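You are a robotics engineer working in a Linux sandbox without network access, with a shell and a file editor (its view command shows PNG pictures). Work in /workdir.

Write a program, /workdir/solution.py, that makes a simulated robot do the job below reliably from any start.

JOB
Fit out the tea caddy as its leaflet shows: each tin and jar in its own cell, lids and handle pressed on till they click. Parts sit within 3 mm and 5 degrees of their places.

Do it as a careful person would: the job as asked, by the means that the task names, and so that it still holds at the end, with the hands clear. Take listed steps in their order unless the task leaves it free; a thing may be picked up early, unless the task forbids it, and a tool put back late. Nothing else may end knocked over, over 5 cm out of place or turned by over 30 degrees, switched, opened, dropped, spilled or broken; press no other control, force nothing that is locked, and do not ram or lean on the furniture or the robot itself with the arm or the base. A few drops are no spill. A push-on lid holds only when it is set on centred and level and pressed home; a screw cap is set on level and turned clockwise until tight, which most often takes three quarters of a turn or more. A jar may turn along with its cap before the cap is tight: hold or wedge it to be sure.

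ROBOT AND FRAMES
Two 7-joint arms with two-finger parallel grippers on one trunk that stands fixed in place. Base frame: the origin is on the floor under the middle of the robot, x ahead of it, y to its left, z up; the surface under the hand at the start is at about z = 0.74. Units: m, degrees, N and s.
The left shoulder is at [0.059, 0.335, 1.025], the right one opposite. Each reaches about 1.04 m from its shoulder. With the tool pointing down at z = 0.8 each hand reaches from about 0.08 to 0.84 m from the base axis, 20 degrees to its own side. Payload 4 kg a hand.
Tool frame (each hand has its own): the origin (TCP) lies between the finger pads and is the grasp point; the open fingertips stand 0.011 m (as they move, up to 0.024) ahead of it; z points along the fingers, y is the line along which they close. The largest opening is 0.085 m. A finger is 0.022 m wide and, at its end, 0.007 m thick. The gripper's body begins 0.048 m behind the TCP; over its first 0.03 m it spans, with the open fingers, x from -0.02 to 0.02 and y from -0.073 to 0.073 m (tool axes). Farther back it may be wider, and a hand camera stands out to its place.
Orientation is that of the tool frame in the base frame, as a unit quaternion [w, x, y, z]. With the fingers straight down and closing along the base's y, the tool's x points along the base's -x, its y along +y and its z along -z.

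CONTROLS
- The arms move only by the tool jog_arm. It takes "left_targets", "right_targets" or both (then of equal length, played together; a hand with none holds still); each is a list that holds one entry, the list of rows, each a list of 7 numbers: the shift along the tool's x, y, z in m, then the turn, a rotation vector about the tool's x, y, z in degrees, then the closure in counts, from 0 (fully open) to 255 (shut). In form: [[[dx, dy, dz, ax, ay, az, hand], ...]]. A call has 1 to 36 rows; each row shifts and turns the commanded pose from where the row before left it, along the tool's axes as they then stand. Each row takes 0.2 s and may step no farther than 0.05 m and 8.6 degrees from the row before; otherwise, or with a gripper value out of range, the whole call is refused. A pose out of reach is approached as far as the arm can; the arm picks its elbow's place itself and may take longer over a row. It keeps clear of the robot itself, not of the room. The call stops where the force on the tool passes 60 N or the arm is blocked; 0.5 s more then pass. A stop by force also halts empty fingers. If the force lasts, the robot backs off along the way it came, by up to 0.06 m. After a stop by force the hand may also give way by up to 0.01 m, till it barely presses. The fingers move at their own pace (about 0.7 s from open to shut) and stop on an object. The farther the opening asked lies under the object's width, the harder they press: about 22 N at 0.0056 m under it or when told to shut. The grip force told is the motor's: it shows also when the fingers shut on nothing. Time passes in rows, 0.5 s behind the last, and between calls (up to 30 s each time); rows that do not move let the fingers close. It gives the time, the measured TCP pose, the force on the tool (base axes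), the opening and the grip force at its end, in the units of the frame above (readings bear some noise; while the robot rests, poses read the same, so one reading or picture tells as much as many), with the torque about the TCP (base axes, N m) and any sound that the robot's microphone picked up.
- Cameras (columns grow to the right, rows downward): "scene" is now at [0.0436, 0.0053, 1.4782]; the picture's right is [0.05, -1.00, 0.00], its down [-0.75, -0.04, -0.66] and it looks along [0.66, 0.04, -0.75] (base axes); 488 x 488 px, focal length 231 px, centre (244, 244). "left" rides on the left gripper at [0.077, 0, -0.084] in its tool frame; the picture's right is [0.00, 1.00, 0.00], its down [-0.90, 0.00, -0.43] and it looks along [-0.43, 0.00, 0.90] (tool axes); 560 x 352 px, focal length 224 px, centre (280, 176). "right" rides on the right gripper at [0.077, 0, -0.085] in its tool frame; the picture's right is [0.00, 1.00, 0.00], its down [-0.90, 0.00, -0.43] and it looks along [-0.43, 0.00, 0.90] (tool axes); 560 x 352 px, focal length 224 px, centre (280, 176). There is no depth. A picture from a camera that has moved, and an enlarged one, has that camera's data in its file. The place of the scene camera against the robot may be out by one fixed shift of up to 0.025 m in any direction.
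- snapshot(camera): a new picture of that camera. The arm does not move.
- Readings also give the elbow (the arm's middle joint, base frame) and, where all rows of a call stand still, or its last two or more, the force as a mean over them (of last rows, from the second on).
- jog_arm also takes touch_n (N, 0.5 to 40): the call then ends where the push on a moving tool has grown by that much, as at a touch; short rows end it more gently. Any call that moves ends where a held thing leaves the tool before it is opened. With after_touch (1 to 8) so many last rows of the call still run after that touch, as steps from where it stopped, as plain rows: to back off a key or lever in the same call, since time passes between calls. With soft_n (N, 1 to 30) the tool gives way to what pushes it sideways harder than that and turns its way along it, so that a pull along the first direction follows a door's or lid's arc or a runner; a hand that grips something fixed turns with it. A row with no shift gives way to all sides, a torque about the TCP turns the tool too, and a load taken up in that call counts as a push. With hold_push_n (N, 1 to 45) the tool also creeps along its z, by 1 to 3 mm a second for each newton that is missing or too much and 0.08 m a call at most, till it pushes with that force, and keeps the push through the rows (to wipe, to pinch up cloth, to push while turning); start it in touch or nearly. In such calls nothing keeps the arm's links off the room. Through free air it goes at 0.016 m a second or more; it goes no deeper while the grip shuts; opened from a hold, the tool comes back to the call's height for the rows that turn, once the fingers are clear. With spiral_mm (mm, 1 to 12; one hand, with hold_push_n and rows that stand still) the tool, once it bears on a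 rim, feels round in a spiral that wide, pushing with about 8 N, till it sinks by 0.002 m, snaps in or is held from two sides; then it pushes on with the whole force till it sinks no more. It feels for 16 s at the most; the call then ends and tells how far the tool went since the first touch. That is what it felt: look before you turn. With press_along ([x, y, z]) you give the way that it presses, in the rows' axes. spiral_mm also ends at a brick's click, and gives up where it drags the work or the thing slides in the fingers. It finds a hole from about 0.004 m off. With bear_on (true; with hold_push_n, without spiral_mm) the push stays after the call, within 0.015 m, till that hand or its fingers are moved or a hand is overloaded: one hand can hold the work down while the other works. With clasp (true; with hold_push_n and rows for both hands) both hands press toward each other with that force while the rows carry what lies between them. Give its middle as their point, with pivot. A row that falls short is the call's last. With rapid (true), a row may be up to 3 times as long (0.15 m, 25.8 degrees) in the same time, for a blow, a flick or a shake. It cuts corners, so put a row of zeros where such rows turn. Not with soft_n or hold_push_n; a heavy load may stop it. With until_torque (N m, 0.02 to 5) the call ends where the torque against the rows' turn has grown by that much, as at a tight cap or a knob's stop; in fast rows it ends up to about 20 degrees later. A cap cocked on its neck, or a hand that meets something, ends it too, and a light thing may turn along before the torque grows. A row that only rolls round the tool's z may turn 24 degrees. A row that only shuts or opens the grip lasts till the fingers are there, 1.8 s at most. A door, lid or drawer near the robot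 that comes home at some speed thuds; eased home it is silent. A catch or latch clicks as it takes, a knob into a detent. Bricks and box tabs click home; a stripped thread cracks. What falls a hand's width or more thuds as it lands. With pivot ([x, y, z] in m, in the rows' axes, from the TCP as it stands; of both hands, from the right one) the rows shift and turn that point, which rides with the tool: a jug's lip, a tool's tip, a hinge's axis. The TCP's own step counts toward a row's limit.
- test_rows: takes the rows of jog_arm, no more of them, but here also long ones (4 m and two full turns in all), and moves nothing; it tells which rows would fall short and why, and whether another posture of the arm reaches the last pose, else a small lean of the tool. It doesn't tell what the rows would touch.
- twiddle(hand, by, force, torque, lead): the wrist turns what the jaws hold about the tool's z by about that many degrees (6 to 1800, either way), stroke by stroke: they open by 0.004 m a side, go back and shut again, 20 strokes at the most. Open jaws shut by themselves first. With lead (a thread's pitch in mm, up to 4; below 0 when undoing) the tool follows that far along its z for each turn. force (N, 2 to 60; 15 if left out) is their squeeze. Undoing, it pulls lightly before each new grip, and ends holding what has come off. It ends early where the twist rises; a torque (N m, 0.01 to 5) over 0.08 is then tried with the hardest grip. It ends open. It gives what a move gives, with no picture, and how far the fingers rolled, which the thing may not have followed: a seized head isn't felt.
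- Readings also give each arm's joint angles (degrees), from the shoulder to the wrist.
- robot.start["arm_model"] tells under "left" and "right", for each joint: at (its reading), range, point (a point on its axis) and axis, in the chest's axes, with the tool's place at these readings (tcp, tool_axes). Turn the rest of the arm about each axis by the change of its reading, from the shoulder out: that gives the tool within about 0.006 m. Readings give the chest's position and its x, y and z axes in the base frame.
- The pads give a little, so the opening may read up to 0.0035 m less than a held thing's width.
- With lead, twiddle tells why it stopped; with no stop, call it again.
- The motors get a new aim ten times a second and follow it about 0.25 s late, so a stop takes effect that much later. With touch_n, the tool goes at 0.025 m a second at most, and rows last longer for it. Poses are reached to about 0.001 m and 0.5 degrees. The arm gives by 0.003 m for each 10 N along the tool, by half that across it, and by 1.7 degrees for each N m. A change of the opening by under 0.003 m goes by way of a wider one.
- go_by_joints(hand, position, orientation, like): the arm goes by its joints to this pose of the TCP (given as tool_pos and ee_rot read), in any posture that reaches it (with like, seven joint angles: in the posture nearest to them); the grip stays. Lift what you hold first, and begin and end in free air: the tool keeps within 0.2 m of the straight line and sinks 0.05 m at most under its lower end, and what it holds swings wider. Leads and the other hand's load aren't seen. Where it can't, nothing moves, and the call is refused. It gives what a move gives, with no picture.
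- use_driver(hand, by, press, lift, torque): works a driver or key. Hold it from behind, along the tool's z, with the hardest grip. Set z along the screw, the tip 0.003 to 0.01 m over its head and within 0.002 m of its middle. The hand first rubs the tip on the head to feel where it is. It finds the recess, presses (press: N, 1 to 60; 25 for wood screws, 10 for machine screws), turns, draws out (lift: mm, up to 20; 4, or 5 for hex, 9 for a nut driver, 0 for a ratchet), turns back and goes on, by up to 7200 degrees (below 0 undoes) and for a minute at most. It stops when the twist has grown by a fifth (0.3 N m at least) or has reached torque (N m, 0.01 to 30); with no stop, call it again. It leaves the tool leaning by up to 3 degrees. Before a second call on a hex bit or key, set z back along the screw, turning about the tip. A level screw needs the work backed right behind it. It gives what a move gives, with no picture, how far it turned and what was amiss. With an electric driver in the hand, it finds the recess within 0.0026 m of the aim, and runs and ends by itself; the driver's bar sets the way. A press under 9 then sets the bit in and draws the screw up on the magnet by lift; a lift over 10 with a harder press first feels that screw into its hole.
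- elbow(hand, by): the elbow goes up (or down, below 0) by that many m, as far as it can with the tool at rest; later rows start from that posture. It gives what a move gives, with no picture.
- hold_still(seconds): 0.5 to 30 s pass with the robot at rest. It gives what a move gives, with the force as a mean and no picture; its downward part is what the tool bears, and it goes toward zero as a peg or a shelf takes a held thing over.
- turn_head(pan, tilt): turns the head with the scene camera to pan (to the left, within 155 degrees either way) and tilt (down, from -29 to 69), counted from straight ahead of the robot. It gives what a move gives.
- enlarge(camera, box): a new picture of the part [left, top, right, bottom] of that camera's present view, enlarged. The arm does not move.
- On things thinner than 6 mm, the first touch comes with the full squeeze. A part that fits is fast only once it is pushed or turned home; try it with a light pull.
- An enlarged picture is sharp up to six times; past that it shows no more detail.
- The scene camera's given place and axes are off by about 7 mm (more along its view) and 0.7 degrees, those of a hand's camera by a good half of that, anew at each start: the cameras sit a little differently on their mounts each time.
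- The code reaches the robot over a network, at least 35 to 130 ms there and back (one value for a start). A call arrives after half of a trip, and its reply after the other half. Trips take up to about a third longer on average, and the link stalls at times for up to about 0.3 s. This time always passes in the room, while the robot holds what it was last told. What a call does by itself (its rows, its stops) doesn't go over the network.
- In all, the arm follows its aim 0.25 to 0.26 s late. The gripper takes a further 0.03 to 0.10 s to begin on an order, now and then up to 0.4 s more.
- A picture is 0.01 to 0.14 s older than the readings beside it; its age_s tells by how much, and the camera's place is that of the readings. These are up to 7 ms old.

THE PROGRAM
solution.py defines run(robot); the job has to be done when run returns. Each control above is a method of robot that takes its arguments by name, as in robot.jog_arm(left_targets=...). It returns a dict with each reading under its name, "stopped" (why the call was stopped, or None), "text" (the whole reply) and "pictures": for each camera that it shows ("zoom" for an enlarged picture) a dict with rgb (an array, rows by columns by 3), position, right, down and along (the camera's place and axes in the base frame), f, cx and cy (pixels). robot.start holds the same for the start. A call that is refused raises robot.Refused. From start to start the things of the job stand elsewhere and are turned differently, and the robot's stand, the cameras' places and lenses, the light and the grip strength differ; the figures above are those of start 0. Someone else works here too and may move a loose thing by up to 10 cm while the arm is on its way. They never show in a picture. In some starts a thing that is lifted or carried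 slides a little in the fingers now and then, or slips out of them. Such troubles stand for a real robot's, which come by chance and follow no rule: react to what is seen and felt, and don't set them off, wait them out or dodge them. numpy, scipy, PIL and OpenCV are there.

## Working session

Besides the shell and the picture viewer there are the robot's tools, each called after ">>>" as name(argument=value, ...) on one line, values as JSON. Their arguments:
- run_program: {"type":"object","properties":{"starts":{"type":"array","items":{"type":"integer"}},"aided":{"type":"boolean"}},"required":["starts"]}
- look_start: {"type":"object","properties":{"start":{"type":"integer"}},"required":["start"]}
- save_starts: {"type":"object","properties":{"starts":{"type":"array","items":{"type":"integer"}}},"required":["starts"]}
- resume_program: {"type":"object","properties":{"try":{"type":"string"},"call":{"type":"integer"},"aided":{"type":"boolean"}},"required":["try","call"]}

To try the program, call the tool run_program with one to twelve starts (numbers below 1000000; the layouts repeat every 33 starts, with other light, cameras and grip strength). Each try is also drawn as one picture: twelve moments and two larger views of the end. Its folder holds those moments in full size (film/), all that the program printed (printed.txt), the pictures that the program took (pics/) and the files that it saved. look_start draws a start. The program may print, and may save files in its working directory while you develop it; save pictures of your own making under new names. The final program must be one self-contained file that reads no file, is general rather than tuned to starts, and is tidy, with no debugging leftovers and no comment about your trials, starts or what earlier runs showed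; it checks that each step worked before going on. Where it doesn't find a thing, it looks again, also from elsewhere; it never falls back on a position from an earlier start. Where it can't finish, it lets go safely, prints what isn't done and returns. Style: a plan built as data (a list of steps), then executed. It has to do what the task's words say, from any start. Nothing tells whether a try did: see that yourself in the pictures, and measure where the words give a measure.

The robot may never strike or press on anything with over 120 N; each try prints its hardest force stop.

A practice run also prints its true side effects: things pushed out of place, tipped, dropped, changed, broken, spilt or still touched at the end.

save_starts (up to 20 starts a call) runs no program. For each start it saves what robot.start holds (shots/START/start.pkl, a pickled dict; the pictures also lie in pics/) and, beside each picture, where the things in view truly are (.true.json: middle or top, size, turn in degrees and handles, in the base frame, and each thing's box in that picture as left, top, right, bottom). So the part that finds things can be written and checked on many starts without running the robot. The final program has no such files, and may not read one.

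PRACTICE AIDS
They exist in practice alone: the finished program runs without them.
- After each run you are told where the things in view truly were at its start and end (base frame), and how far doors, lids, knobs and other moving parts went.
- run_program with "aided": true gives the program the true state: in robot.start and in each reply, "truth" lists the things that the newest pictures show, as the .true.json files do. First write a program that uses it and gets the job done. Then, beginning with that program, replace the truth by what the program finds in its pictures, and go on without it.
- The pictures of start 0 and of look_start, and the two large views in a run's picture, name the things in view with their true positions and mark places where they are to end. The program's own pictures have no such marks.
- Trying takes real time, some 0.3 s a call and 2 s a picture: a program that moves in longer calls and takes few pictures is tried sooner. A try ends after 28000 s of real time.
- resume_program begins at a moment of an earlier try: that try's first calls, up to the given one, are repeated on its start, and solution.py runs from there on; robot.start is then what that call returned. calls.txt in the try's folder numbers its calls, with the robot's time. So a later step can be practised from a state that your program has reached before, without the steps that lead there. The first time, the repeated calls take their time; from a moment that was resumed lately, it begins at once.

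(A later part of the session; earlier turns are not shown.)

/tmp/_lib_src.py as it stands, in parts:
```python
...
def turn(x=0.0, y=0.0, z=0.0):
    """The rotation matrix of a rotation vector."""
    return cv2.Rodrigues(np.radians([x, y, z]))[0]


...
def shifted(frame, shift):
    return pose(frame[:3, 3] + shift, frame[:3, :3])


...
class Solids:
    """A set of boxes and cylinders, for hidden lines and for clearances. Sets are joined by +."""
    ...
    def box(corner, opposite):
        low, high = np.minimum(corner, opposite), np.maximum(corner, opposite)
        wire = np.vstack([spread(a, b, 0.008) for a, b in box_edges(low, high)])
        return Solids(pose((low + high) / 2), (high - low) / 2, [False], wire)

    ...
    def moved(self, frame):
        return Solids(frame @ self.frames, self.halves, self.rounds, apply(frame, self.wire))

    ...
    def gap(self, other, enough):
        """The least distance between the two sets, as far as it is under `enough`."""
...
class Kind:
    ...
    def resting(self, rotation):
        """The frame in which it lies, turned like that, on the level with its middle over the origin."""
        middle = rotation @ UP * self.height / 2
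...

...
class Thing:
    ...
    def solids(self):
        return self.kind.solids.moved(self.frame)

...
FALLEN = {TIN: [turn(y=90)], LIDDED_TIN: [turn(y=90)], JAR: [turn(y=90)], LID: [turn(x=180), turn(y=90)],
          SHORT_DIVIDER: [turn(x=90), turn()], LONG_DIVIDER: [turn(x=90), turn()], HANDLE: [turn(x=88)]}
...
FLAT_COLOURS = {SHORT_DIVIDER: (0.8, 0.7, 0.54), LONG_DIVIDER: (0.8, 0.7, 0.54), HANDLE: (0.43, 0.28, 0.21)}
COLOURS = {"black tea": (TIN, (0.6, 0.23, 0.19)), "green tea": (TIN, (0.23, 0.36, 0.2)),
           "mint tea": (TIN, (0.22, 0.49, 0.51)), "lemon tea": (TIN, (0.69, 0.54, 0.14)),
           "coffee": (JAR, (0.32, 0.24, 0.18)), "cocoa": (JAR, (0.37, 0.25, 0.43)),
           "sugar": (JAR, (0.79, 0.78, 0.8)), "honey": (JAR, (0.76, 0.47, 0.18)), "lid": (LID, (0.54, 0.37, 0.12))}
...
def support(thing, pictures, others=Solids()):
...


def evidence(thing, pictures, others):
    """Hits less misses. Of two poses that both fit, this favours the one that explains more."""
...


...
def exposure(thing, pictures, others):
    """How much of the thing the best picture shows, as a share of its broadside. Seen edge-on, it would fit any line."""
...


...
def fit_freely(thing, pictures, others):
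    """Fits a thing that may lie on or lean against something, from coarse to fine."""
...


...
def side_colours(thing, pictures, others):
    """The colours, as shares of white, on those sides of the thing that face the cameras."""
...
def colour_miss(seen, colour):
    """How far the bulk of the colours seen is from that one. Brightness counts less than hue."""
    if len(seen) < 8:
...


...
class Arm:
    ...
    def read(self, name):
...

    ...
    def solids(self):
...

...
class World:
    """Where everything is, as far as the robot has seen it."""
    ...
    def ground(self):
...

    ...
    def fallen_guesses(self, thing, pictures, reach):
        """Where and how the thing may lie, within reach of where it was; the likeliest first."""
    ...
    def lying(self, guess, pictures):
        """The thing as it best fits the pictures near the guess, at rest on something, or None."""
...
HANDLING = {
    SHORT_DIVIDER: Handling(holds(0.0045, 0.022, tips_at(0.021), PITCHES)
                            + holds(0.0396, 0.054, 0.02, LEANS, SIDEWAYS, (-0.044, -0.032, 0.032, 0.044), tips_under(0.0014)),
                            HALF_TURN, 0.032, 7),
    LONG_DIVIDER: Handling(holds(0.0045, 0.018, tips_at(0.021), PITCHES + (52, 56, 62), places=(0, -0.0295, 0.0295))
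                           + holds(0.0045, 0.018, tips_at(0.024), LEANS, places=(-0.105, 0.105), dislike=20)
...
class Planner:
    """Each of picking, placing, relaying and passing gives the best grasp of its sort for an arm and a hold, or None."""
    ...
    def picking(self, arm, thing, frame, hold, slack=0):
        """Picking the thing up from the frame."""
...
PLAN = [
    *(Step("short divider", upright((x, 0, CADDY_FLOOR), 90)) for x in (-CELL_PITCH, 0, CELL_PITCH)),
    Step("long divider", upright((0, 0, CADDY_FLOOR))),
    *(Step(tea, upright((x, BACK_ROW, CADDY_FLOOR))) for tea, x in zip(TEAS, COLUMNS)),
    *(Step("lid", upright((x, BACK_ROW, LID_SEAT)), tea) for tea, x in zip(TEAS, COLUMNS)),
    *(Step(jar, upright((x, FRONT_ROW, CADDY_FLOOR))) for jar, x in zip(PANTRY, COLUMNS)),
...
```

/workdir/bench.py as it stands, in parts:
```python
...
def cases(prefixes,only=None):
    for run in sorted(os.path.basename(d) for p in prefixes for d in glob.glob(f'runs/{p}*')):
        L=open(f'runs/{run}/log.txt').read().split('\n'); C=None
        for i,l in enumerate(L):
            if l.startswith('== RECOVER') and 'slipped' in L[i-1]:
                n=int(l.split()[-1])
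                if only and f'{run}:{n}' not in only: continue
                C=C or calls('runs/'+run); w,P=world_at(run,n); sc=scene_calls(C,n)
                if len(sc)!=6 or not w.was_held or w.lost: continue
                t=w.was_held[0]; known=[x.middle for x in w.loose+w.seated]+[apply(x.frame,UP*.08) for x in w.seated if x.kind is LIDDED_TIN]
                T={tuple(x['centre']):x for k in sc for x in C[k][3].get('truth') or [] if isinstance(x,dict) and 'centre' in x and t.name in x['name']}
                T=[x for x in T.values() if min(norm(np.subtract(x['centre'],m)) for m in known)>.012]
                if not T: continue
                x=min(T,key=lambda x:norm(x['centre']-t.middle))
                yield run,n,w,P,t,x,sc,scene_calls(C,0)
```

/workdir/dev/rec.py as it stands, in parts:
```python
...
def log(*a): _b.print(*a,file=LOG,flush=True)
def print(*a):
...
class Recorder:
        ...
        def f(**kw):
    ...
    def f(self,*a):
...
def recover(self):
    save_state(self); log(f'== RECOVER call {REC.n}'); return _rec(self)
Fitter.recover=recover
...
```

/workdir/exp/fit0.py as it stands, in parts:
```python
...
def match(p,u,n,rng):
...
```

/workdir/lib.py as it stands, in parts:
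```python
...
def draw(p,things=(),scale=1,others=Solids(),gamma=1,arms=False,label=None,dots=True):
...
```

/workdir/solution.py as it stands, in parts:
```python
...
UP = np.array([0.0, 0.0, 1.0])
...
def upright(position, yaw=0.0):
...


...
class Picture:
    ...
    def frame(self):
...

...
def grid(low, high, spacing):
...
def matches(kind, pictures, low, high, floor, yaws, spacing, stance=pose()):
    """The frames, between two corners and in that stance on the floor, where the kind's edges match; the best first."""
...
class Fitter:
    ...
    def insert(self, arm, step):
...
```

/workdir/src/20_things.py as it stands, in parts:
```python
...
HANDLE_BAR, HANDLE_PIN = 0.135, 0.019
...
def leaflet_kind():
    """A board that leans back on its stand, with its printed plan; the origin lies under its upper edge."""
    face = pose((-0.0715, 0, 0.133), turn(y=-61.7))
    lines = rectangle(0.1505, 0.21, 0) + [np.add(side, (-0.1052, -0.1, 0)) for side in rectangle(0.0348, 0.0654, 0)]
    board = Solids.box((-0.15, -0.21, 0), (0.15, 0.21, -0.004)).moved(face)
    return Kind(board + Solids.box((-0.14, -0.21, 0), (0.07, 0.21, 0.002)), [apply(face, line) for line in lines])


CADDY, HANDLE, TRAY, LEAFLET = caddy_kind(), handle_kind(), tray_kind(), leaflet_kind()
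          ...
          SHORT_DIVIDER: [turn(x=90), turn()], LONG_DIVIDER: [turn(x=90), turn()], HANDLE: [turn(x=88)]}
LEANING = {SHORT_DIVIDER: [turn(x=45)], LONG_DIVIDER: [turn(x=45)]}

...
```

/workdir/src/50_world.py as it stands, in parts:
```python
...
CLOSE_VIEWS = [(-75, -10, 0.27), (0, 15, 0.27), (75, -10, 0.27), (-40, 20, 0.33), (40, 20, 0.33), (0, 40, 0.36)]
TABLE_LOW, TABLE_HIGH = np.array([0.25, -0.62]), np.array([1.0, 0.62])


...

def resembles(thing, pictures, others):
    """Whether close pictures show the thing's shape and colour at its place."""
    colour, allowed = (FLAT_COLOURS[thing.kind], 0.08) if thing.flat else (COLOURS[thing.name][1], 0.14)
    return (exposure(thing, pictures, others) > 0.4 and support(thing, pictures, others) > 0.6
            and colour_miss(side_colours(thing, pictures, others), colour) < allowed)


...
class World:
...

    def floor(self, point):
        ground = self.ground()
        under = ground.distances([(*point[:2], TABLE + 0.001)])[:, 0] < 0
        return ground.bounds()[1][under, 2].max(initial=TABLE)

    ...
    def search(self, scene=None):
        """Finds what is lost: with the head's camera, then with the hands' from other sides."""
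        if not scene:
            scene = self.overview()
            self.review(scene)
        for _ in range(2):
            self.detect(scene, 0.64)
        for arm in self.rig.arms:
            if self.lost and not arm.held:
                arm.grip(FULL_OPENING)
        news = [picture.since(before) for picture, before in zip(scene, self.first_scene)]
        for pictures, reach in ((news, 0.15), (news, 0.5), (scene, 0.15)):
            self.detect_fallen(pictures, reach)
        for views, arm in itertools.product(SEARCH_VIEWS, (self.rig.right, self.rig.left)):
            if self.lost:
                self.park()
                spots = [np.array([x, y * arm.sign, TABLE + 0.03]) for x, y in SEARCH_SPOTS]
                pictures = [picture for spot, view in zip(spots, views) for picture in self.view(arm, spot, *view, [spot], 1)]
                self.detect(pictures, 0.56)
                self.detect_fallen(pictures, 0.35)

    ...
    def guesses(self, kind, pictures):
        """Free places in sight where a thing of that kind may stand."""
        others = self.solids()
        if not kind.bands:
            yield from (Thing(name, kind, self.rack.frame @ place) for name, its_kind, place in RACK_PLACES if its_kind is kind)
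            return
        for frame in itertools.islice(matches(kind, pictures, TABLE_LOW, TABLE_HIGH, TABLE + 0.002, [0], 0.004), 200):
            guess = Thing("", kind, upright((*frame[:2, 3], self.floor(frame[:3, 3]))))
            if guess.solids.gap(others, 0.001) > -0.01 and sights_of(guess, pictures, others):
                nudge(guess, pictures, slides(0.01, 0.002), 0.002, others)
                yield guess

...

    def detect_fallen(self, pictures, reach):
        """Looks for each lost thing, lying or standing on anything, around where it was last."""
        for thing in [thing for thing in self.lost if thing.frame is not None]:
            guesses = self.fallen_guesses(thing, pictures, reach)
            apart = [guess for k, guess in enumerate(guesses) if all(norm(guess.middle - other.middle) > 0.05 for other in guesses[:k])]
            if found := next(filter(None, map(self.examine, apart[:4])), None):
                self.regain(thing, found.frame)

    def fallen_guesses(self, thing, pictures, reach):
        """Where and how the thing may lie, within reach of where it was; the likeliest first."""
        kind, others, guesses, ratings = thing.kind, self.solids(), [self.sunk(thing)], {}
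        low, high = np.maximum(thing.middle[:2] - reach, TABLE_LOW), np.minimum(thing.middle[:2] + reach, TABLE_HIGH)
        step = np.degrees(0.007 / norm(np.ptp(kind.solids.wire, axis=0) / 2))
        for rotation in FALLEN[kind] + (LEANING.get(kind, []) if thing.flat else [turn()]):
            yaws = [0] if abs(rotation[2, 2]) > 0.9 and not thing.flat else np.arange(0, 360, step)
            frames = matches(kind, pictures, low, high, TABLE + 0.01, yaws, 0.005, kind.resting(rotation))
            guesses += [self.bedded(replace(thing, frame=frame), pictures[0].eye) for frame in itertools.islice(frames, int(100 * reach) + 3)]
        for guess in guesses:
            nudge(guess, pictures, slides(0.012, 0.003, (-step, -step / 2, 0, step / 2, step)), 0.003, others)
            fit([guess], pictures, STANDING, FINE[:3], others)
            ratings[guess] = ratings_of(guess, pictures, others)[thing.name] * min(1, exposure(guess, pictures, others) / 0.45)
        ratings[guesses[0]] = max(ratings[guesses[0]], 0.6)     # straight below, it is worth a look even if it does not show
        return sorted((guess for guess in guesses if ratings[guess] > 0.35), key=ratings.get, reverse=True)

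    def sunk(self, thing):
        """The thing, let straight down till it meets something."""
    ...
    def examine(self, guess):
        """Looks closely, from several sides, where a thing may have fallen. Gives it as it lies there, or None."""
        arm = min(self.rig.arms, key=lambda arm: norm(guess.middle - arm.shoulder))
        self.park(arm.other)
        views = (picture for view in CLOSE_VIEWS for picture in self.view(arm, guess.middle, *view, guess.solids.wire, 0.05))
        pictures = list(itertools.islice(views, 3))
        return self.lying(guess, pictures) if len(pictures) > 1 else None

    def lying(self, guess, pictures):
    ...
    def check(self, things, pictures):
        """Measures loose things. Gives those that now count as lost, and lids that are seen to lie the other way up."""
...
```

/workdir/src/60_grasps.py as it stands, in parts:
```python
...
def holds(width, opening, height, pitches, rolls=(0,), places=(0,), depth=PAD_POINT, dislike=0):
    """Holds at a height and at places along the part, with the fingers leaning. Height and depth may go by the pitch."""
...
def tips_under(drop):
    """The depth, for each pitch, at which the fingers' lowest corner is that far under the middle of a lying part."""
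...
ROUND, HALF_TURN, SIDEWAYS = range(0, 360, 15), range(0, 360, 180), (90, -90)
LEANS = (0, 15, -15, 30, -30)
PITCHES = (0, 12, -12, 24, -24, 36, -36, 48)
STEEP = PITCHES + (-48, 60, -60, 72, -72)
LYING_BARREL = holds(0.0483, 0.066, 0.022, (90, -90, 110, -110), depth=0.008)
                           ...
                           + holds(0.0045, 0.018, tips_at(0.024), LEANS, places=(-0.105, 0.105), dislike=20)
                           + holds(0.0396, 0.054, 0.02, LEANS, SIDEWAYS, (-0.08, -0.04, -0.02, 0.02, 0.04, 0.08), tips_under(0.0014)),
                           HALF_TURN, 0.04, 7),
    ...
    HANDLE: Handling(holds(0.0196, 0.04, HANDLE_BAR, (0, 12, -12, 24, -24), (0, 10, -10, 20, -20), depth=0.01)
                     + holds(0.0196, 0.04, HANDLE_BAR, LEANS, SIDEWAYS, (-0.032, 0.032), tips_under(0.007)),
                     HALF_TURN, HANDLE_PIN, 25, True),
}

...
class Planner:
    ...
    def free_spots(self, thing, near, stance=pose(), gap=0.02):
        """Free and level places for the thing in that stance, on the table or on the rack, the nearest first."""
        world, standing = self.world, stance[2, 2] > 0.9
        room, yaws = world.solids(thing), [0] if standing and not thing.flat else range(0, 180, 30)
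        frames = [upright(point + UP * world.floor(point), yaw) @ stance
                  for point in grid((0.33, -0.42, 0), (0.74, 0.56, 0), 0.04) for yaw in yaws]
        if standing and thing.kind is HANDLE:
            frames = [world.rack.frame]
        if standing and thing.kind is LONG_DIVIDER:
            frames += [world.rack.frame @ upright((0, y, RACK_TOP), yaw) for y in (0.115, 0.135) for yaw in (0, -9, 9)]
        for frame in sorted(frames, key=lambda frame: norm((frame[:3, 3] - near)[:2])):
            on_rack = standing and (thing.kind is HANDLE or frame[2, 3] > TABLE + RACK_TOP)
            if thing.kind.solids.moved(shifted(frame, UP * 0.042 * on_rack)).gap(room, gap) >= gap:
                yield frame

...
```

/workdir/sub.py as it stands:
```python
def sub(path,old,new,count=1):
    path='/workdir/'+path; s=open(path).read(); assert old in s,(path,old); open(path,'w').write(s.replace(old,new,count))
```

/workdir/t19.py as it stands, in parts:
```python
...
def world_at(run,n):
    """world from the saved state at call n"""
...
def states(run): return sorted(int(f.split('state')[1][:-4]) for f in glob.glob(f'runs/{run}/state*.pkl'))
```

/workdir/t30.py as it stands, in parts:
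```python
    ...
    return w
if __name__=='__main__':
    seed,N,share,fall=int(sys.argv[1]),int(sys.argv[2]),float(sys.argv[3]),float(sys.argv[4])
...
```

View /workdir/v/a.png

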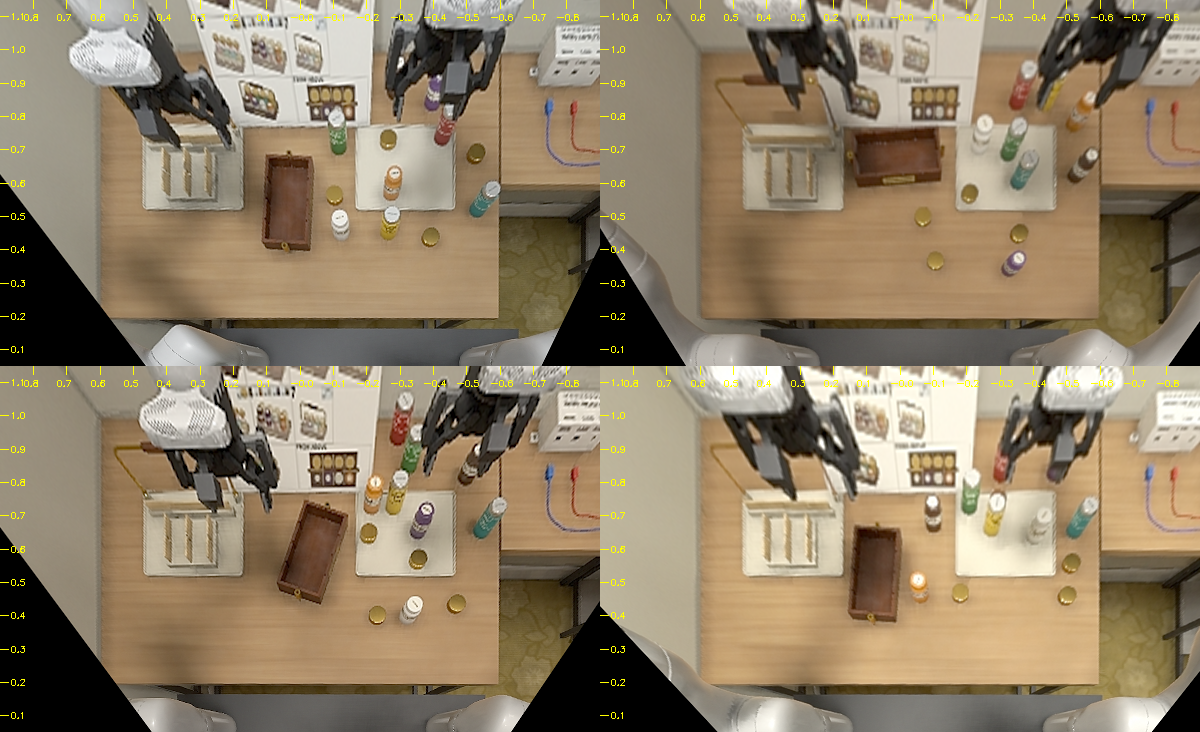

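```bash
cd /workdir && cat > /tmp/e5.py <<'EOF'
import sys; sys.path.insert(0,'/workdir')
from sub import sub
sub('src/50_world.py',"TABLE_LOW, TABLE_HIGH = np.array([0.25, -0.62]), np.array([1.0, 0.62])\n","")
sub('src/50_world.py','''    def floor(self, point):''','''    def table_corners(self, margin=0.0):
        """The table's corners, near right and far left, drawn in by the margin. The leaflet stands at the middle of its back."""
        back, middle = self.leaflet.frame[:2, 3]
        return np.array([back - 0.72, middle - 0.6]) + margin, np.array([back + 0.08, middle + 0.6]) - margin

    def floor(self, point):''')
sub('src/50_world.py',"matches(kind, pictures, TABLE_LOW, TABLE_HIGH,","matches(kind, pictures, *self.table_corners(),")
sub('src/50_world.py',"low, high = np.maximum(thing.middle[:2] - reach, TABLE_LOW), np.minimum(thing.middle[:2] + reach, TABLE_HIGH)","low, high = (np.clip(thing.middle[:2] + side * reach, *self.table_corners()) for side in (-1, 1))")
sub('src/60_grasps.py','''        frames = [upright(point + UP * world.floor(point), yaw) @ stance
                  for point in grid((0.33, -0.42, 0), (0.74, 0.56, 0), 0.04) for yaw in yaws]
''','''        frames = [upright((*point, world.floor(point)), yaw) @ stance for point in grid(*world.table_corners(0.135), 0.04) for yaw in yaws]
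''')
EOF
python /tmp/e5.py; for d in runs/0*; do [ -f $d/log.txt ] || continue; grep -q "DROP_SHARE" $d/solution.py && continue; awk -v d=$(basename $d) '/slipped out/ && /TROUBLE/{printf "%s %s | ", d, substr($0,16,14); p=1} p&&/ D detect.*\[\(/{sub(/.* D /,""); print substr($0,1,70); p=0} END{if(p) print "?"}' $d/log.txt; done | sed -e 's/_start/_/' -e 's/detect//' | cut -c1-100
```

```text
016_0 long divider s | ?
016_5 short divider  | ?
017_8 long divider s |  [('long divider', [705.0, 462.0, 766.0], 0, 'err [-0.  -0.6 -0.
017_8 sugar slipped  | _fallen [('sugar', [720.0, 136.0, 755.0], 179, 'err [ -0.7   1.5
019_46 sugar slipped  |  [('sugar', [447.0, -260.0, 776.0], 0, 'err [-0.4  0.9 -0.3] yaw
019_50 long divider s |  [('long divider', [700.0, 408.0, 766.0], 0, 'err [ 1.  -1.7 -0.
019_50 green tea slip |  [('green tea', [571.0, -252.0, 786.0], 0, 'err [ 0.7 -0.1 -0.5]
019_50 lemon tea slip | _fallen [('lemon tea', [571.0, -101.0, 769.0], 90, 'err [-11.4  
019_50 lemon tea slip | _fallen [('lemon tea', [569.0, -102.0, 770.0], 89, 'err [-12.1  
019_52 short divider  |  [('short divider', [606.0, 301.0, 766.0], 0, 'err [ 0.6  1.  -0
019_52 lemon tea slip |  [('lemon tea', [934.0, -280.0, 782.0], 0, 'err [-0.2  2.1 -0.5]
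019_54 lemon tea slip |  [('lemon tea', [556.0, -134.0, 787.0], 0, 'err [-0.9  0.9 -0.5]
019_56 short divider  |  [('short divider', [605.0, 350.0, 766.0], 0, 'err [-0.2 -0.  -0
019_56 sugar slipped  | _fallen [('sugar', [447.0, -69.0, 765.0], 90, 'err [-1.4  1.   0
020_60 mint tea slipp |  [('mint tea', [654.0, -381.0, 781.0], 0, 'err [-0.1  1.4 -0.5] 
020_60 honey slipped  |  [('honey', [463.0, 82.0, 776.0], 0, 'err [-0.2  0.3 -0.3] yaw 0
020_60 handle slipped |  [('handle', [740.0, 459.0, 817.0], 0, '')] lost [] cpu 0
020_61 short divider  |  [('short divider', [605.0, 470.0, 766.0], 0, 'err [ 0.9  0.  -0
021_50 short divider  |  [('short divider', [606.0, 468.0, 766.0], 0, 'err [ 1.  -2.  -0
021_63 coffee slipped |  [('coffee', [683.0, -266.0, 781.0], 0, 'err [-0.9  0.7 -0.3] ya
021_68 long divider s | _fallen [('long divider', [606.0, 397.0, 765.0], 90, 'err [0.6 0
021_68 green tea slip |  [('green tea', [907.0, -308.0, 781.0], 0, 'err [-0.1 -0.2 -0.5]
022_72 cocoa slipped  | _fallen [('cocoa', [717.0, -231.0, 769.0], 90, 'err [ 1.4  0.  -
```

```bash
cd /workdir && python - <<'EOF'
from sub import sub
sub('src/20_things.py',"board = Solids.box((-0.15, -0.21, 0), (0.15, 0.21, -0.004)).moved(face)","board = Solids.box((-0.15, -0.21, 0), (0.15, 0.21, -0.06)).moved(face)")
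EOF
for s in 89 95 96; do awk '/DROP handle/{p=1} p&&/EXAMINE |EXAMINED|enlarge.*(left|right)|STEP/{print substr($0,1,60)}' runs/025_start$s/log.txt | head -7; done; awk '/DROP mint/{p=1} p&&/EXAMINE |EXAMINED|enlarge.*(left|right)|STEP/{print substr($0,1,60)}' runs/025_start95/log.txt | head -10
```

```text
   EXAMINE handle [716.9 373.2 829.8] 5 
1260 enlarge {'camera': 'left'} 
1263 enlarge {'camera': 'left'} 
1266 enlarge {'camera': 'left'} 
   EXAMINED [740.5 390.1 764.9] 101  cpu 457
== STEP 16 handle call 1266 t 1788.6 cpu 457
== STEP 16 handle call 1275 t 1804.7 cpu 459
   EXAMINE handle [720.8 342.9 818.4] 6 
1174 enlarge {'camera': 'left'} 
1178 enlarge {'camera': 'left'} 
1181 enlarge {'camera': 'left'} 
   EXAMINED None cpu 522
   EXAMINE handle [794.9 359.2 750.2] 88 
1184 enlarge {'camera': 'left'} 
   EXAMINE mint tea [622.6  60.  790. ] 0 err [-72.4  -7.   
381 enlarge {'camera': 'left'} 
384 enlarge {'camera': 'left'} 
387 enlarge {'camera': 'left'} 
   EXAMINED None cpu 226
   EXAMINE mint tea [717.   74.2 779.3] 90 err [22.   7.2 15
390 enlarge {'camera': 'left'} 
393 enlarge {'camera': 'left'} 
396 enlarge {'camera': 'left'} 
   EXAMINED None cpu 234
```

```bash
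cd /workdir && n=$(grep -B3 "EXAMINED \[772" runs/025_start96/log.txt | grep enlarge | tail -1 | cut -d' ' -f1); python t36.py 025_start89 1263 025_start95:1178 025_start96:${n:-1150} 025_start95:393 025_start92:340 025_start88:$(awk '/DROP long/{p=1} p&&/enlarge.*left/{print $1}' runs/025_start88/log.txt | sed -n 2p)
```

```text
(no output)
```

View /workdir/v/a.png

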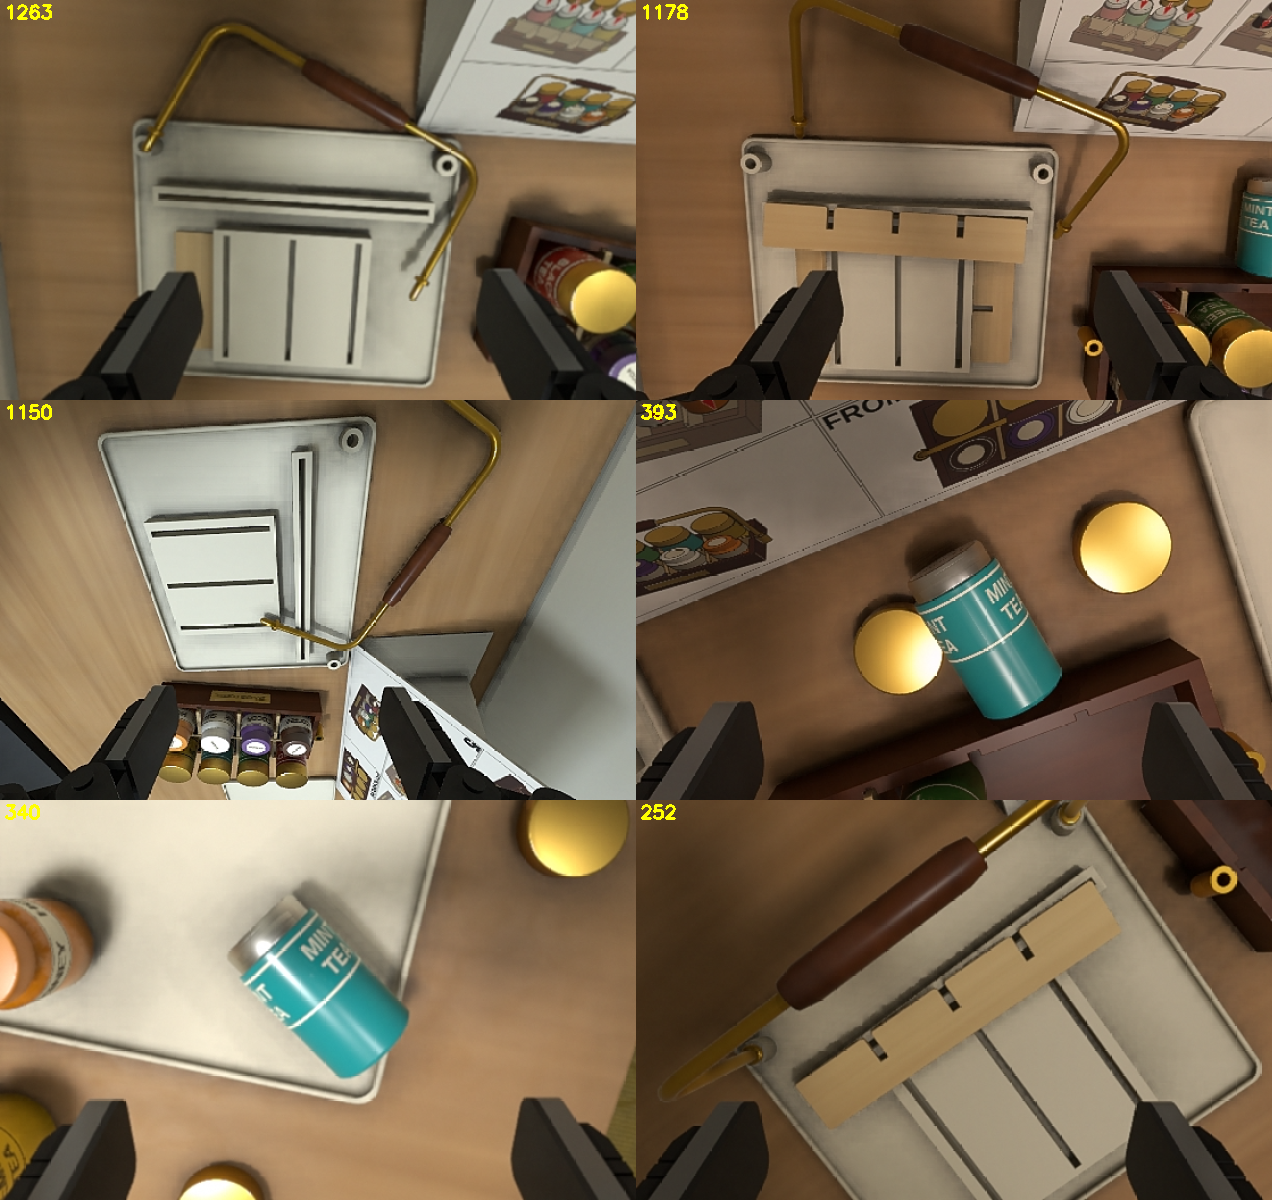

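```bash
cd /workdir && cat > t44.py <<'EOF'
# replay examines: t44.py run:nth-examine ...
from t19 import *
import re
def exams(run):
    L=open(f'runs/{run}/log.txt').read().split('\n'); out=[]; n=None
    for i,l in enumerate(L):
        if l.startswith('== RECOVER'): n=int(l.split()[-1])
        if l.startswith('   EXAMINE '):
            m=re.match(r'   EXAMINE (.*?) \[(.*?)\] (\d+) ?(?:err \[(.*?)\])?',l); cs=[]
            for k in L[i+1:]:
                if k.startswith('   EXAMINED'): break
                if re.match(r"\d+ (enlarge|snapshot)",k): cs.append(int(k.split()[0]))
            mid=np.array(m[2].split(),float)/1000
            out.append((n,m[1],mid,mid-np.array(m[4].split(),float)/1000 if m[4] else None,cs,k))
    return out
if __name__=='__main__':
  for a in sys.argv[1:]:
    run,c=a.split(':'); n,name,mid,true,cs,res=next(e for e in exams(run) if int(c) in e[4]); w,P=world_at(run,n); t=next(x for x in w.was_held+w.lost if x.name==name); pics=[P[k] for k in cs]
    g=replace(t,frame=shifted(t.frame,mid-t.middle)); o=w.solids(); room=o+w.ground(); old=resembles
    def resembles(f,p,o):
        s=side_colours(f,p,o); col=FLAT_COLOURS.get(f.kind) or COLOURS[f.name][1]
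        if support(f,p,o)>.55: print('  ',((f.middle-(mid if true is None else true))*1000).round(),f.frame[:3,2].round(1),'sup',round(support(f,p,o),2),'ev',evidence(f,p,o),'col',np.median(s,0).round(2),round(colour_miss(s,col),2),'exp',round(exposure(f,p,o),2))
        return old(f,p,o)
    import builtins; World.lying.__globals__['resembles']=resembles
    r=w.lying(g,pics); World.lying.__globals__['resembles']=resembles=old; print(a,res[:40],'->',r and (r.middle*1000).round())
EOF
python t44.py 025_start92:340 025_start95:393 025_start95:1178 2>&1 | uniq | head -50
```

```text
025_start92:340    EXAMINED None cpu 73 -> None
025_start95:393    EXAMINED None cpu 234 -> None
025_start95:1178    EXAMINED None cpu 522 -> None
```

```bash
cd /workdir && cat > t45.py <<'EOF'
# which uses exist for a loose part: t45.py run:call:step
from t19 import *
for a in sys.argv[1:]:
    run,n,k=a.split(':'); n=min(x for x in states(run) if x>=int(n)); w,P=world_at(run,n); pl=Planner(w); step=PLAN[int(k)]; goal=w.caddy.frame@step.place
    t=next(t for t in w.loose if t.name==step.part); print(a,t.middle.round(3),t.frame[:3,0].round(2),t.frame[:3,2].round(2))
    for h in HANDLING[t.kind].holds:
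        for arm in w.rig.arms:
            g=pl.picking(arm,t,t.frame,h)
            if g: print('  ',arm.side,h.pinch,inv(h.frame)[:3,2].round(2),round(g.cost,1),[bool(u(arm,t,goal,h)) for u in (pl.placing,pl.relaying,pl.passing)])
EOF
grep "== STEP 16" runs/025_start96/log.txt | sed -n 2p;  python t45.py 025_start89:1266:16 025_start96:1150:16 | head -40
```

```text
== STEP 16 handle call 1150 t 1550.5 cpu 302
025_start89:1266:16 [0.74  0.39  0.765] [ 0.45  0.89 -0.04] [ 0.88 -0.45 -0.19]
025_start96:1150:16 [0.772 0.495 0.757] [ 0.49  0.87 -0.07] [ 0.87 -0.5  -0.07]
```

```bash
cd /workdir && python - <<'EOF'
s=open('t44.py').read()
i=s.index("    g=replace(t,frame=shifted")
s=s[:i]+'''    g=replace(t,frame=shifted(t.frame,mid-t.middle)); o=w.solids(); room=o+w.ground(); ref=mid if true is None else true; ims=[]
    def show(tag,f):
        s=side_colours(f,pics,o); col=FLAT_COLOURS.get(f.kind) or COLOURS[f.name][1]
        print('  ',tag,((f.middle-ref)*1000).round(),f.frame[:3,2].round(1),'sup',round(support(f,pics,o),2),'ev',evidence(f,pics,o),'col',round(colour_miss(s,col),2),'gap',round(f.solids.gap(room,.005)*1000,1))
    for p in pics:
        G=w.fallen_guesses(g,[p],.05)[:2]; ims.append(draw(p,G[:1]))
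        for f in G: show('start',f)
    r=w.lying(g,pics); print(a,res[:40],'->',r and (r.middle*1000).round()); r and show('found',r)
    IM.append(np.hstack((ims+ims)[:3]))
  cv2.imwrite('v/a.png',np.vstack(IM))
'''
s=s.replace("if __name__=='__main__':\n","if __name__=='__main__':\n  IM=[]\n")
open('t44.py','w').write(s)
EOF
python t44.py 025_start92:340 025_start95:393 025_start95:1178 2>&1 | uniq | head -50
```

```text
   start [ 0. -5.  4.] [0.6 0.8 0. ] sup 0.31 ev -110 col 0.11 gap -1.0
   start [-17. -13.   2.] [-0.1 -0.3  1. ] sup 0.16 ev -228 col 0.11 gap -19.1
   start [-5. -6.  2.] [-0.1 -0.3  1. ] sup 0.22 ev -190 col 0.15 gap -19.8
   start [ 0. -1.  4.] [0.5 0.9 0. ] sup 0.43 ev -41 col 0.11 gap -1.0
   start [-8. -9.  4.] [-0.5 -0.8 -0. ] sup 0.38 ev -58 col 0.11 gap -1.0
   start [-8.  8.  2.] [-0.2 -0.2  1. ] sup 0.18 ev -224 col 0.13 gap -19.8
025_start92:340    EXAMINED None cpu 73 -> None
   start [13. -4. 15.] [ 0. -0.  1.] sup 0.27 ev -137 col 0.11 gap -8.8
   start [-17. -19.  43.] [ 1. -0. -0.] sup 0.26 ev -146 col 0.23 gap 0.7
   start [25.  1. 15.] [ 0. -0.  1.] sup 0.26 ev -140 col 0.17 gap -13.3
   start [-6. -4. 25.] [-1.  -0.2 -0. ] sup 0.38 ev -57 col 0.12 gap -1.4
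   start [15. -6. 15.] [ 0. -0.  1.] sup 0.29 ev -128 col 0.11 gap -10.8
   start [93.  1. 63.] [-0. -1.  0.] sup 0.41 ev -33 col 0.3 gap 1.4
025_start95:393    EXAMINED None cpu 234 -> None
   start [ -3. -12.   0.] [ 0.  -0.1  1. ] sup 0.17 ev -327 col 0.19 gap -1.9
   start [-24.  45. -41.] [ 1. -0.  0.] sup 0.33 ev -222 col 0.12 gap 0.1
   start [-12.  -2.  -0.] [ 0.  -0.1  1. ] sup 0.14 ev -381 col 0.18 gap -1.9
   start [108.  22. -61.] [-1. -0.  0.] sup 0.37 ev -120 col 0.11 gap -29.6
   start [  6. -11.  -0.] [ 0.  -0.1  1. ] sup 0.19 ev -301 col 0.17 gap -1.9
025_start95:1178    EXAMINED None cpu 522 -> None
```

View /workdir/v/a.png

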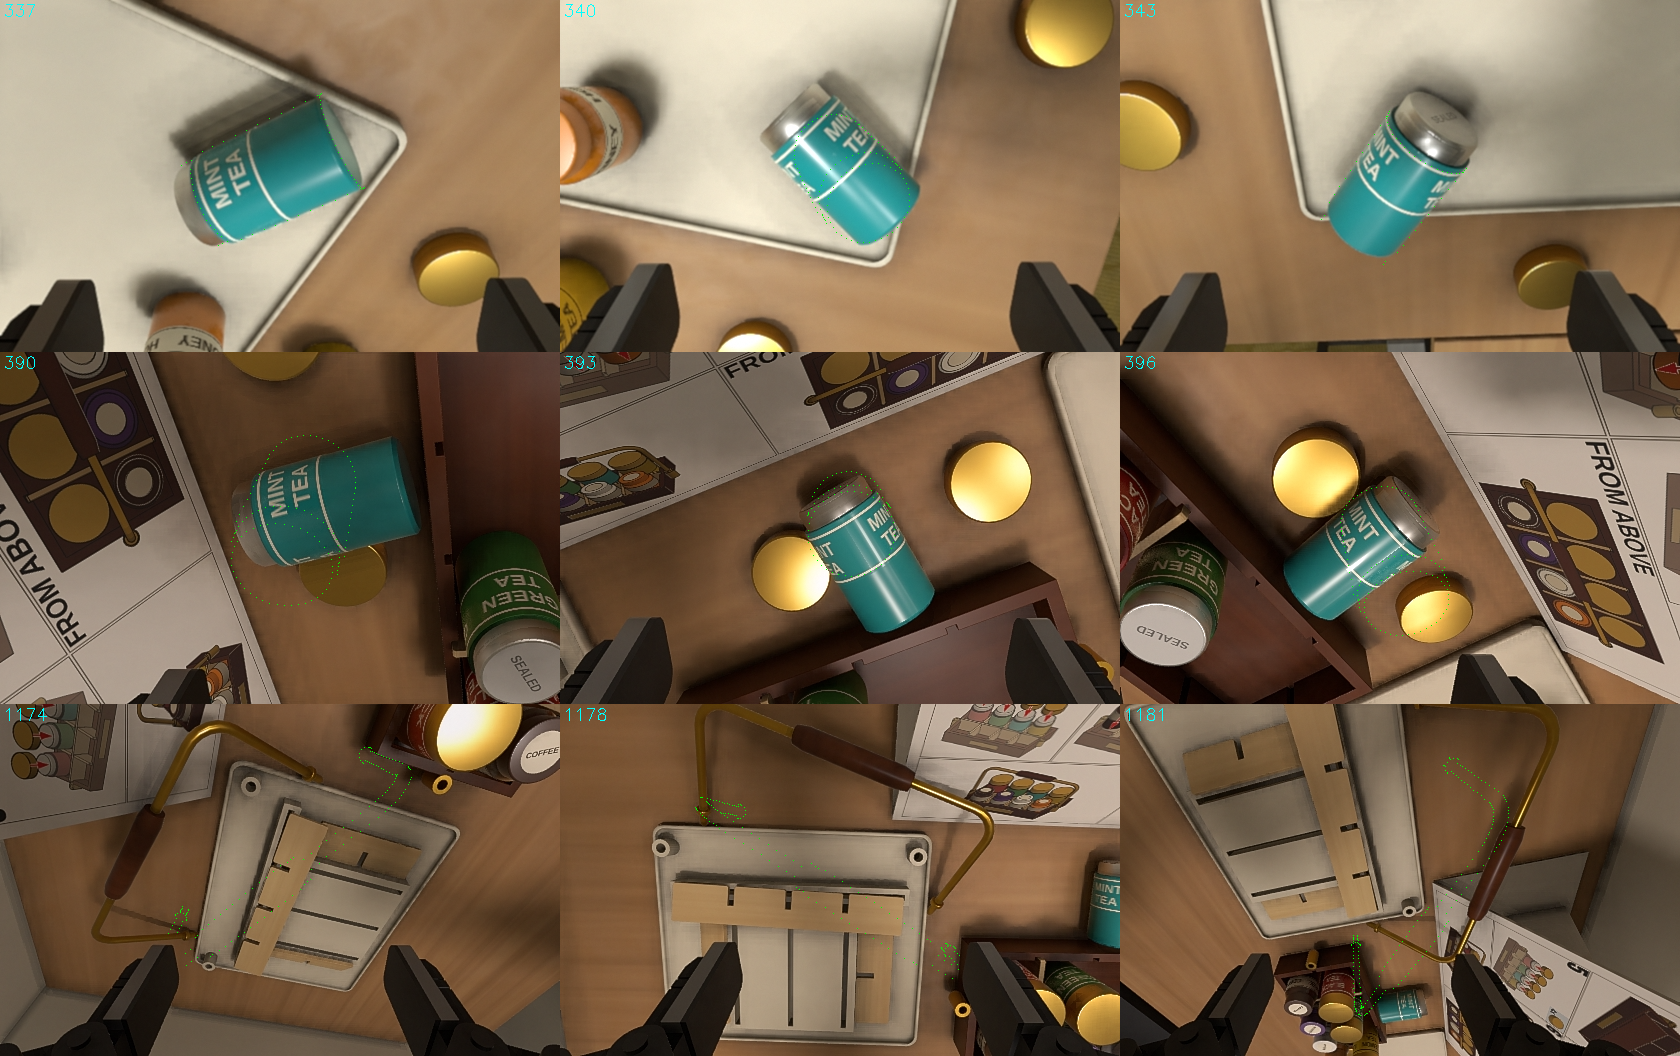

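```bash
cd /workdir && cat > /tmp/e6.py <<'EOF'
import sys; sys.path.insert(0,'/workdir')
from sub import sub
sub('src/50_world.py','''        ratings[guesses[0]] = max(ratings[guesses[0]], 0.6)     # straight below, it is worth a look even if it does not show
''','')
sub('src/50_world.py',"self.solids(), [self.sunk(thing)], {}","self.solids(), [], {}")
sub('src/50_world.py','''            if found := next(filter(None, map(self.examine, apart[:4])), None):''','''            below = [self.sunk(thing)] if also_below else []
            if found := next(filter(None, map(self.examine, apart[:1] + below + apart[1:3])), None):''')
sub('src/50_world.py','''    def detect_fallen(self, pictures, reach):
        """Looks for each lost thing, lying or standing on anything, around where it was last."""''','''    def detect_fallen(self, pictures, reach, also_below=False):
        """Looks for each lost thing, lying or standing on anything, around where it was last, and straight below there."""''')
sub('src/50_world.py','''        for pictures, reach in ((news, 0.15), (news, 0.5), (scene, 0.15)):
            self.detect_fallen(pictures, reach)
''','''        self.detect_fallen(news, 0.15, also_below=True)
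        self.detect_fallen(news, 0.5)
        self.detect_fallen(scene, 0.15)
''')
sub('src/50_world.py','''        return self.lying(guess, pictures) if len(pictures) > 1 else None
''','''        if len(pictures) < 2:
            return None
        self.check([thing for thing in self.loose if not thing.flat and norm(thing.middle - guess.middle) < 0.09], pictures)
        return self.lying(guess, pictures)
''')
sub('src/20_things.py',"LONG_DIVIDER: [turn(x=45)]}","LONG_DIVIDER: [turn(x=45)], HANDLE: [turn(x=73), turn(x=101)]}")
sub('src/50_world.py',"LEANING.get(kind, []) if thing.flat","LEANING[kind] if thing.flat")
sub('src/60_grasps.py','''holds(0.0396, 0.054, 0.02, LEANS, SIDEWAYS, (-0.08,''','''holds(0.0396, 0.052, 0.02, LEANS + (45, 56), SIDEWAYS, (-0.08,''')
sub('src/60_grasps.py','''                     + holds(0.0196, 0.04, HANDLE_BAR, LEANS, SIDEWAYS, (-0.032, 0.032), tips_under(0.007)),
''','''                     + holds(0.0196, 0.04, HANDLE_BAR, LEANS, SIDEWAYS, (-0.032, 0.032), tips_under(0.007))
                     + holds(0.0196, 0.03, HANDLE_BAR, (0,), ASLANT, (-0.032, 0.032), 0.0035, dislike=5),
''')
sub('src/60_grasps.py','''LEANS = (0, 15, -15, 30, -30)
''','''LEANS = (0, 15, -15, 30, -30)
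ASLANT = [side * roll for roll in range(62, 119, 7) for side in (1, -1)]
''')
EOF
python /tmp/e6.py; python t45.py 025_start89:1266:16 025_start96:1150:16 025_start88:256:3 025_start95:$(grep "== STEP 3" runs/025_start95/log.txt | sed -n 2p | awk '{print $7}'):3 | head -40;  sed -i 's/    for p in pics:$/    w.check([x for x in w.loose if not x.flat and norm(x.middle-g.middle)<.09],pics); o=w.solids(); room=o+w.ground()\n    for p in pics:/' t44.py; python t44.py 025_start92:340 025_start95:393 025_start95:1178 2>&1 | uniq | head -50
```

```text
025_start89:1266:16 [0.74  0.39  0.765] [ 0.45  0.89 -0.04] [ 0.88 -0.45 -0.19]
   left [-0.032  0.     0.135] [0.   0.93 0.36] 2.1 [False, False, True]
   left [-0.032  0.     0.135] [0.   0.88 0.47] 1.9 [False, False, True]
   left [0.032 0.    0.135] [ 0.   -0.93  0.36] 1.4 [False, False, True]
   left [0.032 0.    0.135] [ 0.   -0.88  0.47] 1.0 [False, False, True]
025_start96:1150:16 [0.772 0.495 0.757] [ 0.49  0.87 -0.07] [ 0.87 -0.5  -0.07]
   left [-0.032  0.     0.135] [ 0.   -0.93  0.36] 1.2 [False, False, True]
   left [-0.032  0.     0.135] [ 0.   -0.88  0.47] 1.0 [False, False, True]
   left [0.032 0.    0.135] [0.   0.93 0.36] 2.3 [False, False, True]
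025_start88:256:3 [0.683 0.362 0.764] [-0.05 -1.   -0.  ] [-1.    0.05 -0.06]
   left [-0.08  0.    0.02] [ 0.71  0.71 -0.  ] 7.2 [False, False, True]
   right [-0.08  0.    0.02] [ 0.71  0.71 -0.  ] 6.5 [False, False, True]
   left [-0.08  0.    0.02] [ 0.83  0.56 -0.  ] 6.9 [False, False, True]
   right [-0.08  0.    0.02] [ 0.83  0.56 -0.  ] 6.5 [False, False, True]
   left [0.02 0.   0.02] [ 0.83  0.56 -0.  ] 7.1 [False, False, True]
   left [0.04 0.   0.02] [ 0.83  0.56 -0.  ] 7.0 [False, False, False]
   left [0.08 0.   0.02] [ 0.83  0.56 -0.  ] 7.0 [False, False, False]
025_start95:264:3 [0.682 0.41  0.768] [-0.05 -1.   -0.01] [-0.99  0.05  0.14]
   left [0.02 0.   0.02] [ 0.83  0.56 -0.  ] 6.8 [False, False, True]
   left [0.04 0.   0.02] [ 0.83  0.56 -0.  ] 9.0 [False, False, False]
   start [ 0. -5.  4.] [0.6 0.8 0. ] sup 0.31 ev -110 col 0.11 gap -1.0
   start [-1. -7.  4.] [0.5 0.8 0. ] sup 0.31 ev -115 col 0.11 gap -1.0
   start [ 0. -1.  4.] [0.5 0.9 0. ] sup 0.43 ev -41 col 0.11 gap -1.0
   start [ 0. -0.  4.] [ 0.6  0.8 -0. ] sup 0.39 ev -65 col 0.11 gap -1.0
   start [-8. -9.  4.] [-0.5 -0.8 -0. ] sup 0.38 ev -58 col 0.11 gap -1.0
   start [-24. -33.   4.] [-0.5 -0.8 -0. ] sup 0.22 ev -133 col 0.13 gap -0.9
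025_start92:340    EXAMINED None cpu 73 -> None
   start [-17. -19.  43.] [ 1. -0. -0.] sup 0.26 ev -146 col 0.23 gap 0.7
   start [28. 15. 15.] [-0.  1.  0.] sup 0.25 ev -120 col 0.25 gap -0.2
   start [-6. -4. 25.] [-1.  -0.2 -0. ] sup 0.38 ev -57 col 0.12 gap -1.4
   start [ 99. -12.  65.] [-0.1  1.  -0. ] sup 0.44 ev -23 col 0.3 gap -6.6
   start [93.  1. 63.] [-0. -1.  0.] sup 0.41 ev -33 col 0.3 gap 1.4
   start [ 3. 48. 33.] [ 0. -0.  1.] sup 0.31 ev -122 col 0.5 gap -0.2
025_start95:393    EXAMINED None cpu 234 -> None
   start [-24.  45. -41.] [ 1. -0.  0.] sup 0.33 ev -222 col 0.12 gap 0.1
   start [ 68.  13. -61.] [ 0.9 -0.3  0. ] sup 0.3 ev -187 col 0.06 gap -30.0
   start [108.  22. -61.] [-1. -0.  0.] sup 0.37 ev -120 col 0.11 gap -29.6
   start [-15.  60. -51.] [ 1. -0.  0.] sup 0.38 ev -149 col 0.09 gap -0.0
   start [39. 23. -7.] [ 0.9 -0.3  0.3] sup 0.24 ev -311 col 0.09 gap 3.8
   start [ 44.  36. -12.] [ 0.9 -0.3  0.3] sup 0.22 ev -326 col 0.09 gap 5.0
025_start95:1178    EXAMINED None cpu 522 -> None
```

```bash
cd /workdir && cat > t46.py <<'EOF'
from t44 import *
IM=[]
for a in sys.argv[1:]:
    run,c,yaw=a.split(':'); n,name,mid,true,cs,res=next(e for e in exams(run) if int(c) in e[4]); w,P=world_at(run,n); t=next(x for x in w.was_held+w.lost if x.name==name); pics=[P[k] for k in cs]
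    f=replace(t,frame=upright((0,0,0),float(yaw))@t.kind.resting(FALLEN[t.kind][0])); f.frame=shifted(f.frame,true-f.middle)
    near=[x for x in w.loose if not x.flat and norm(x.middle-true)<.12]; m0=[x.middle for x in near]; print('changed',[x.name for x in w.check(near,pics)],[((x.middle-m)*1000).round() for x,m in zip(near,m0)])
    o=w.solids(); room=o+w.ground()
    for k in range(2):
        s=side_colours(f,pics,o); print(((f.middle-true)*1000).round(),f.frame[:3,2].round(2),[round(support(f,[p],o),2) for p in pics],'ev',evidence(f,pics,o),'col',np.median(s,0).round(2),round(colour_miss(s,COLOURS[f.name][1]),2),'gap',round(f.solids.gap(room,.005)*1000,1))
        if not k: fit_freely(f,pics,o)
    IM.append(np.hstack([draw(p,[f]+near+w.trays[:1]) for p in pics]))
cv2.imwrite('v/a.png',np.vstack(IM))
EOF
python t46.py 025_start92:340:58 025_start95:393:20
```

```text
changed [] []
[ 0. -0.  0.] [0.53 0.85 0.  ] [np.float64(0.36), np.float64(0.38), np.float64(0.54)] ev -32 col [0.24 0.79 0.89] 0.11 gap -5.2
[-1. -1. -1.] [ 0.56  0.83 -0.  ] [np.float64(0.42), np.float64(0.68), np.float64(0.66)] ev 62 col [0.24 0.79 0.89] 0.11 gap -5.9
changed [] [array([-12.,  -9.,   0.]), array([0., 0., 0.])]
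[0. 0. 0.] [0.94 0.34 0.  ] [np.float64(0.29), np.float64(0.38), np.float64(0.5)] ev -57 col [0.3  0.83 0.94] 0.11 gap -14.8
[1. 1. 0.] [0.99 0.16 0.01] [np.float64(0.88), np.float64(0.78), np.float64(0.63)] ev 144 col [0.26 0.8  0.89] 0.11 gap -14.9
```

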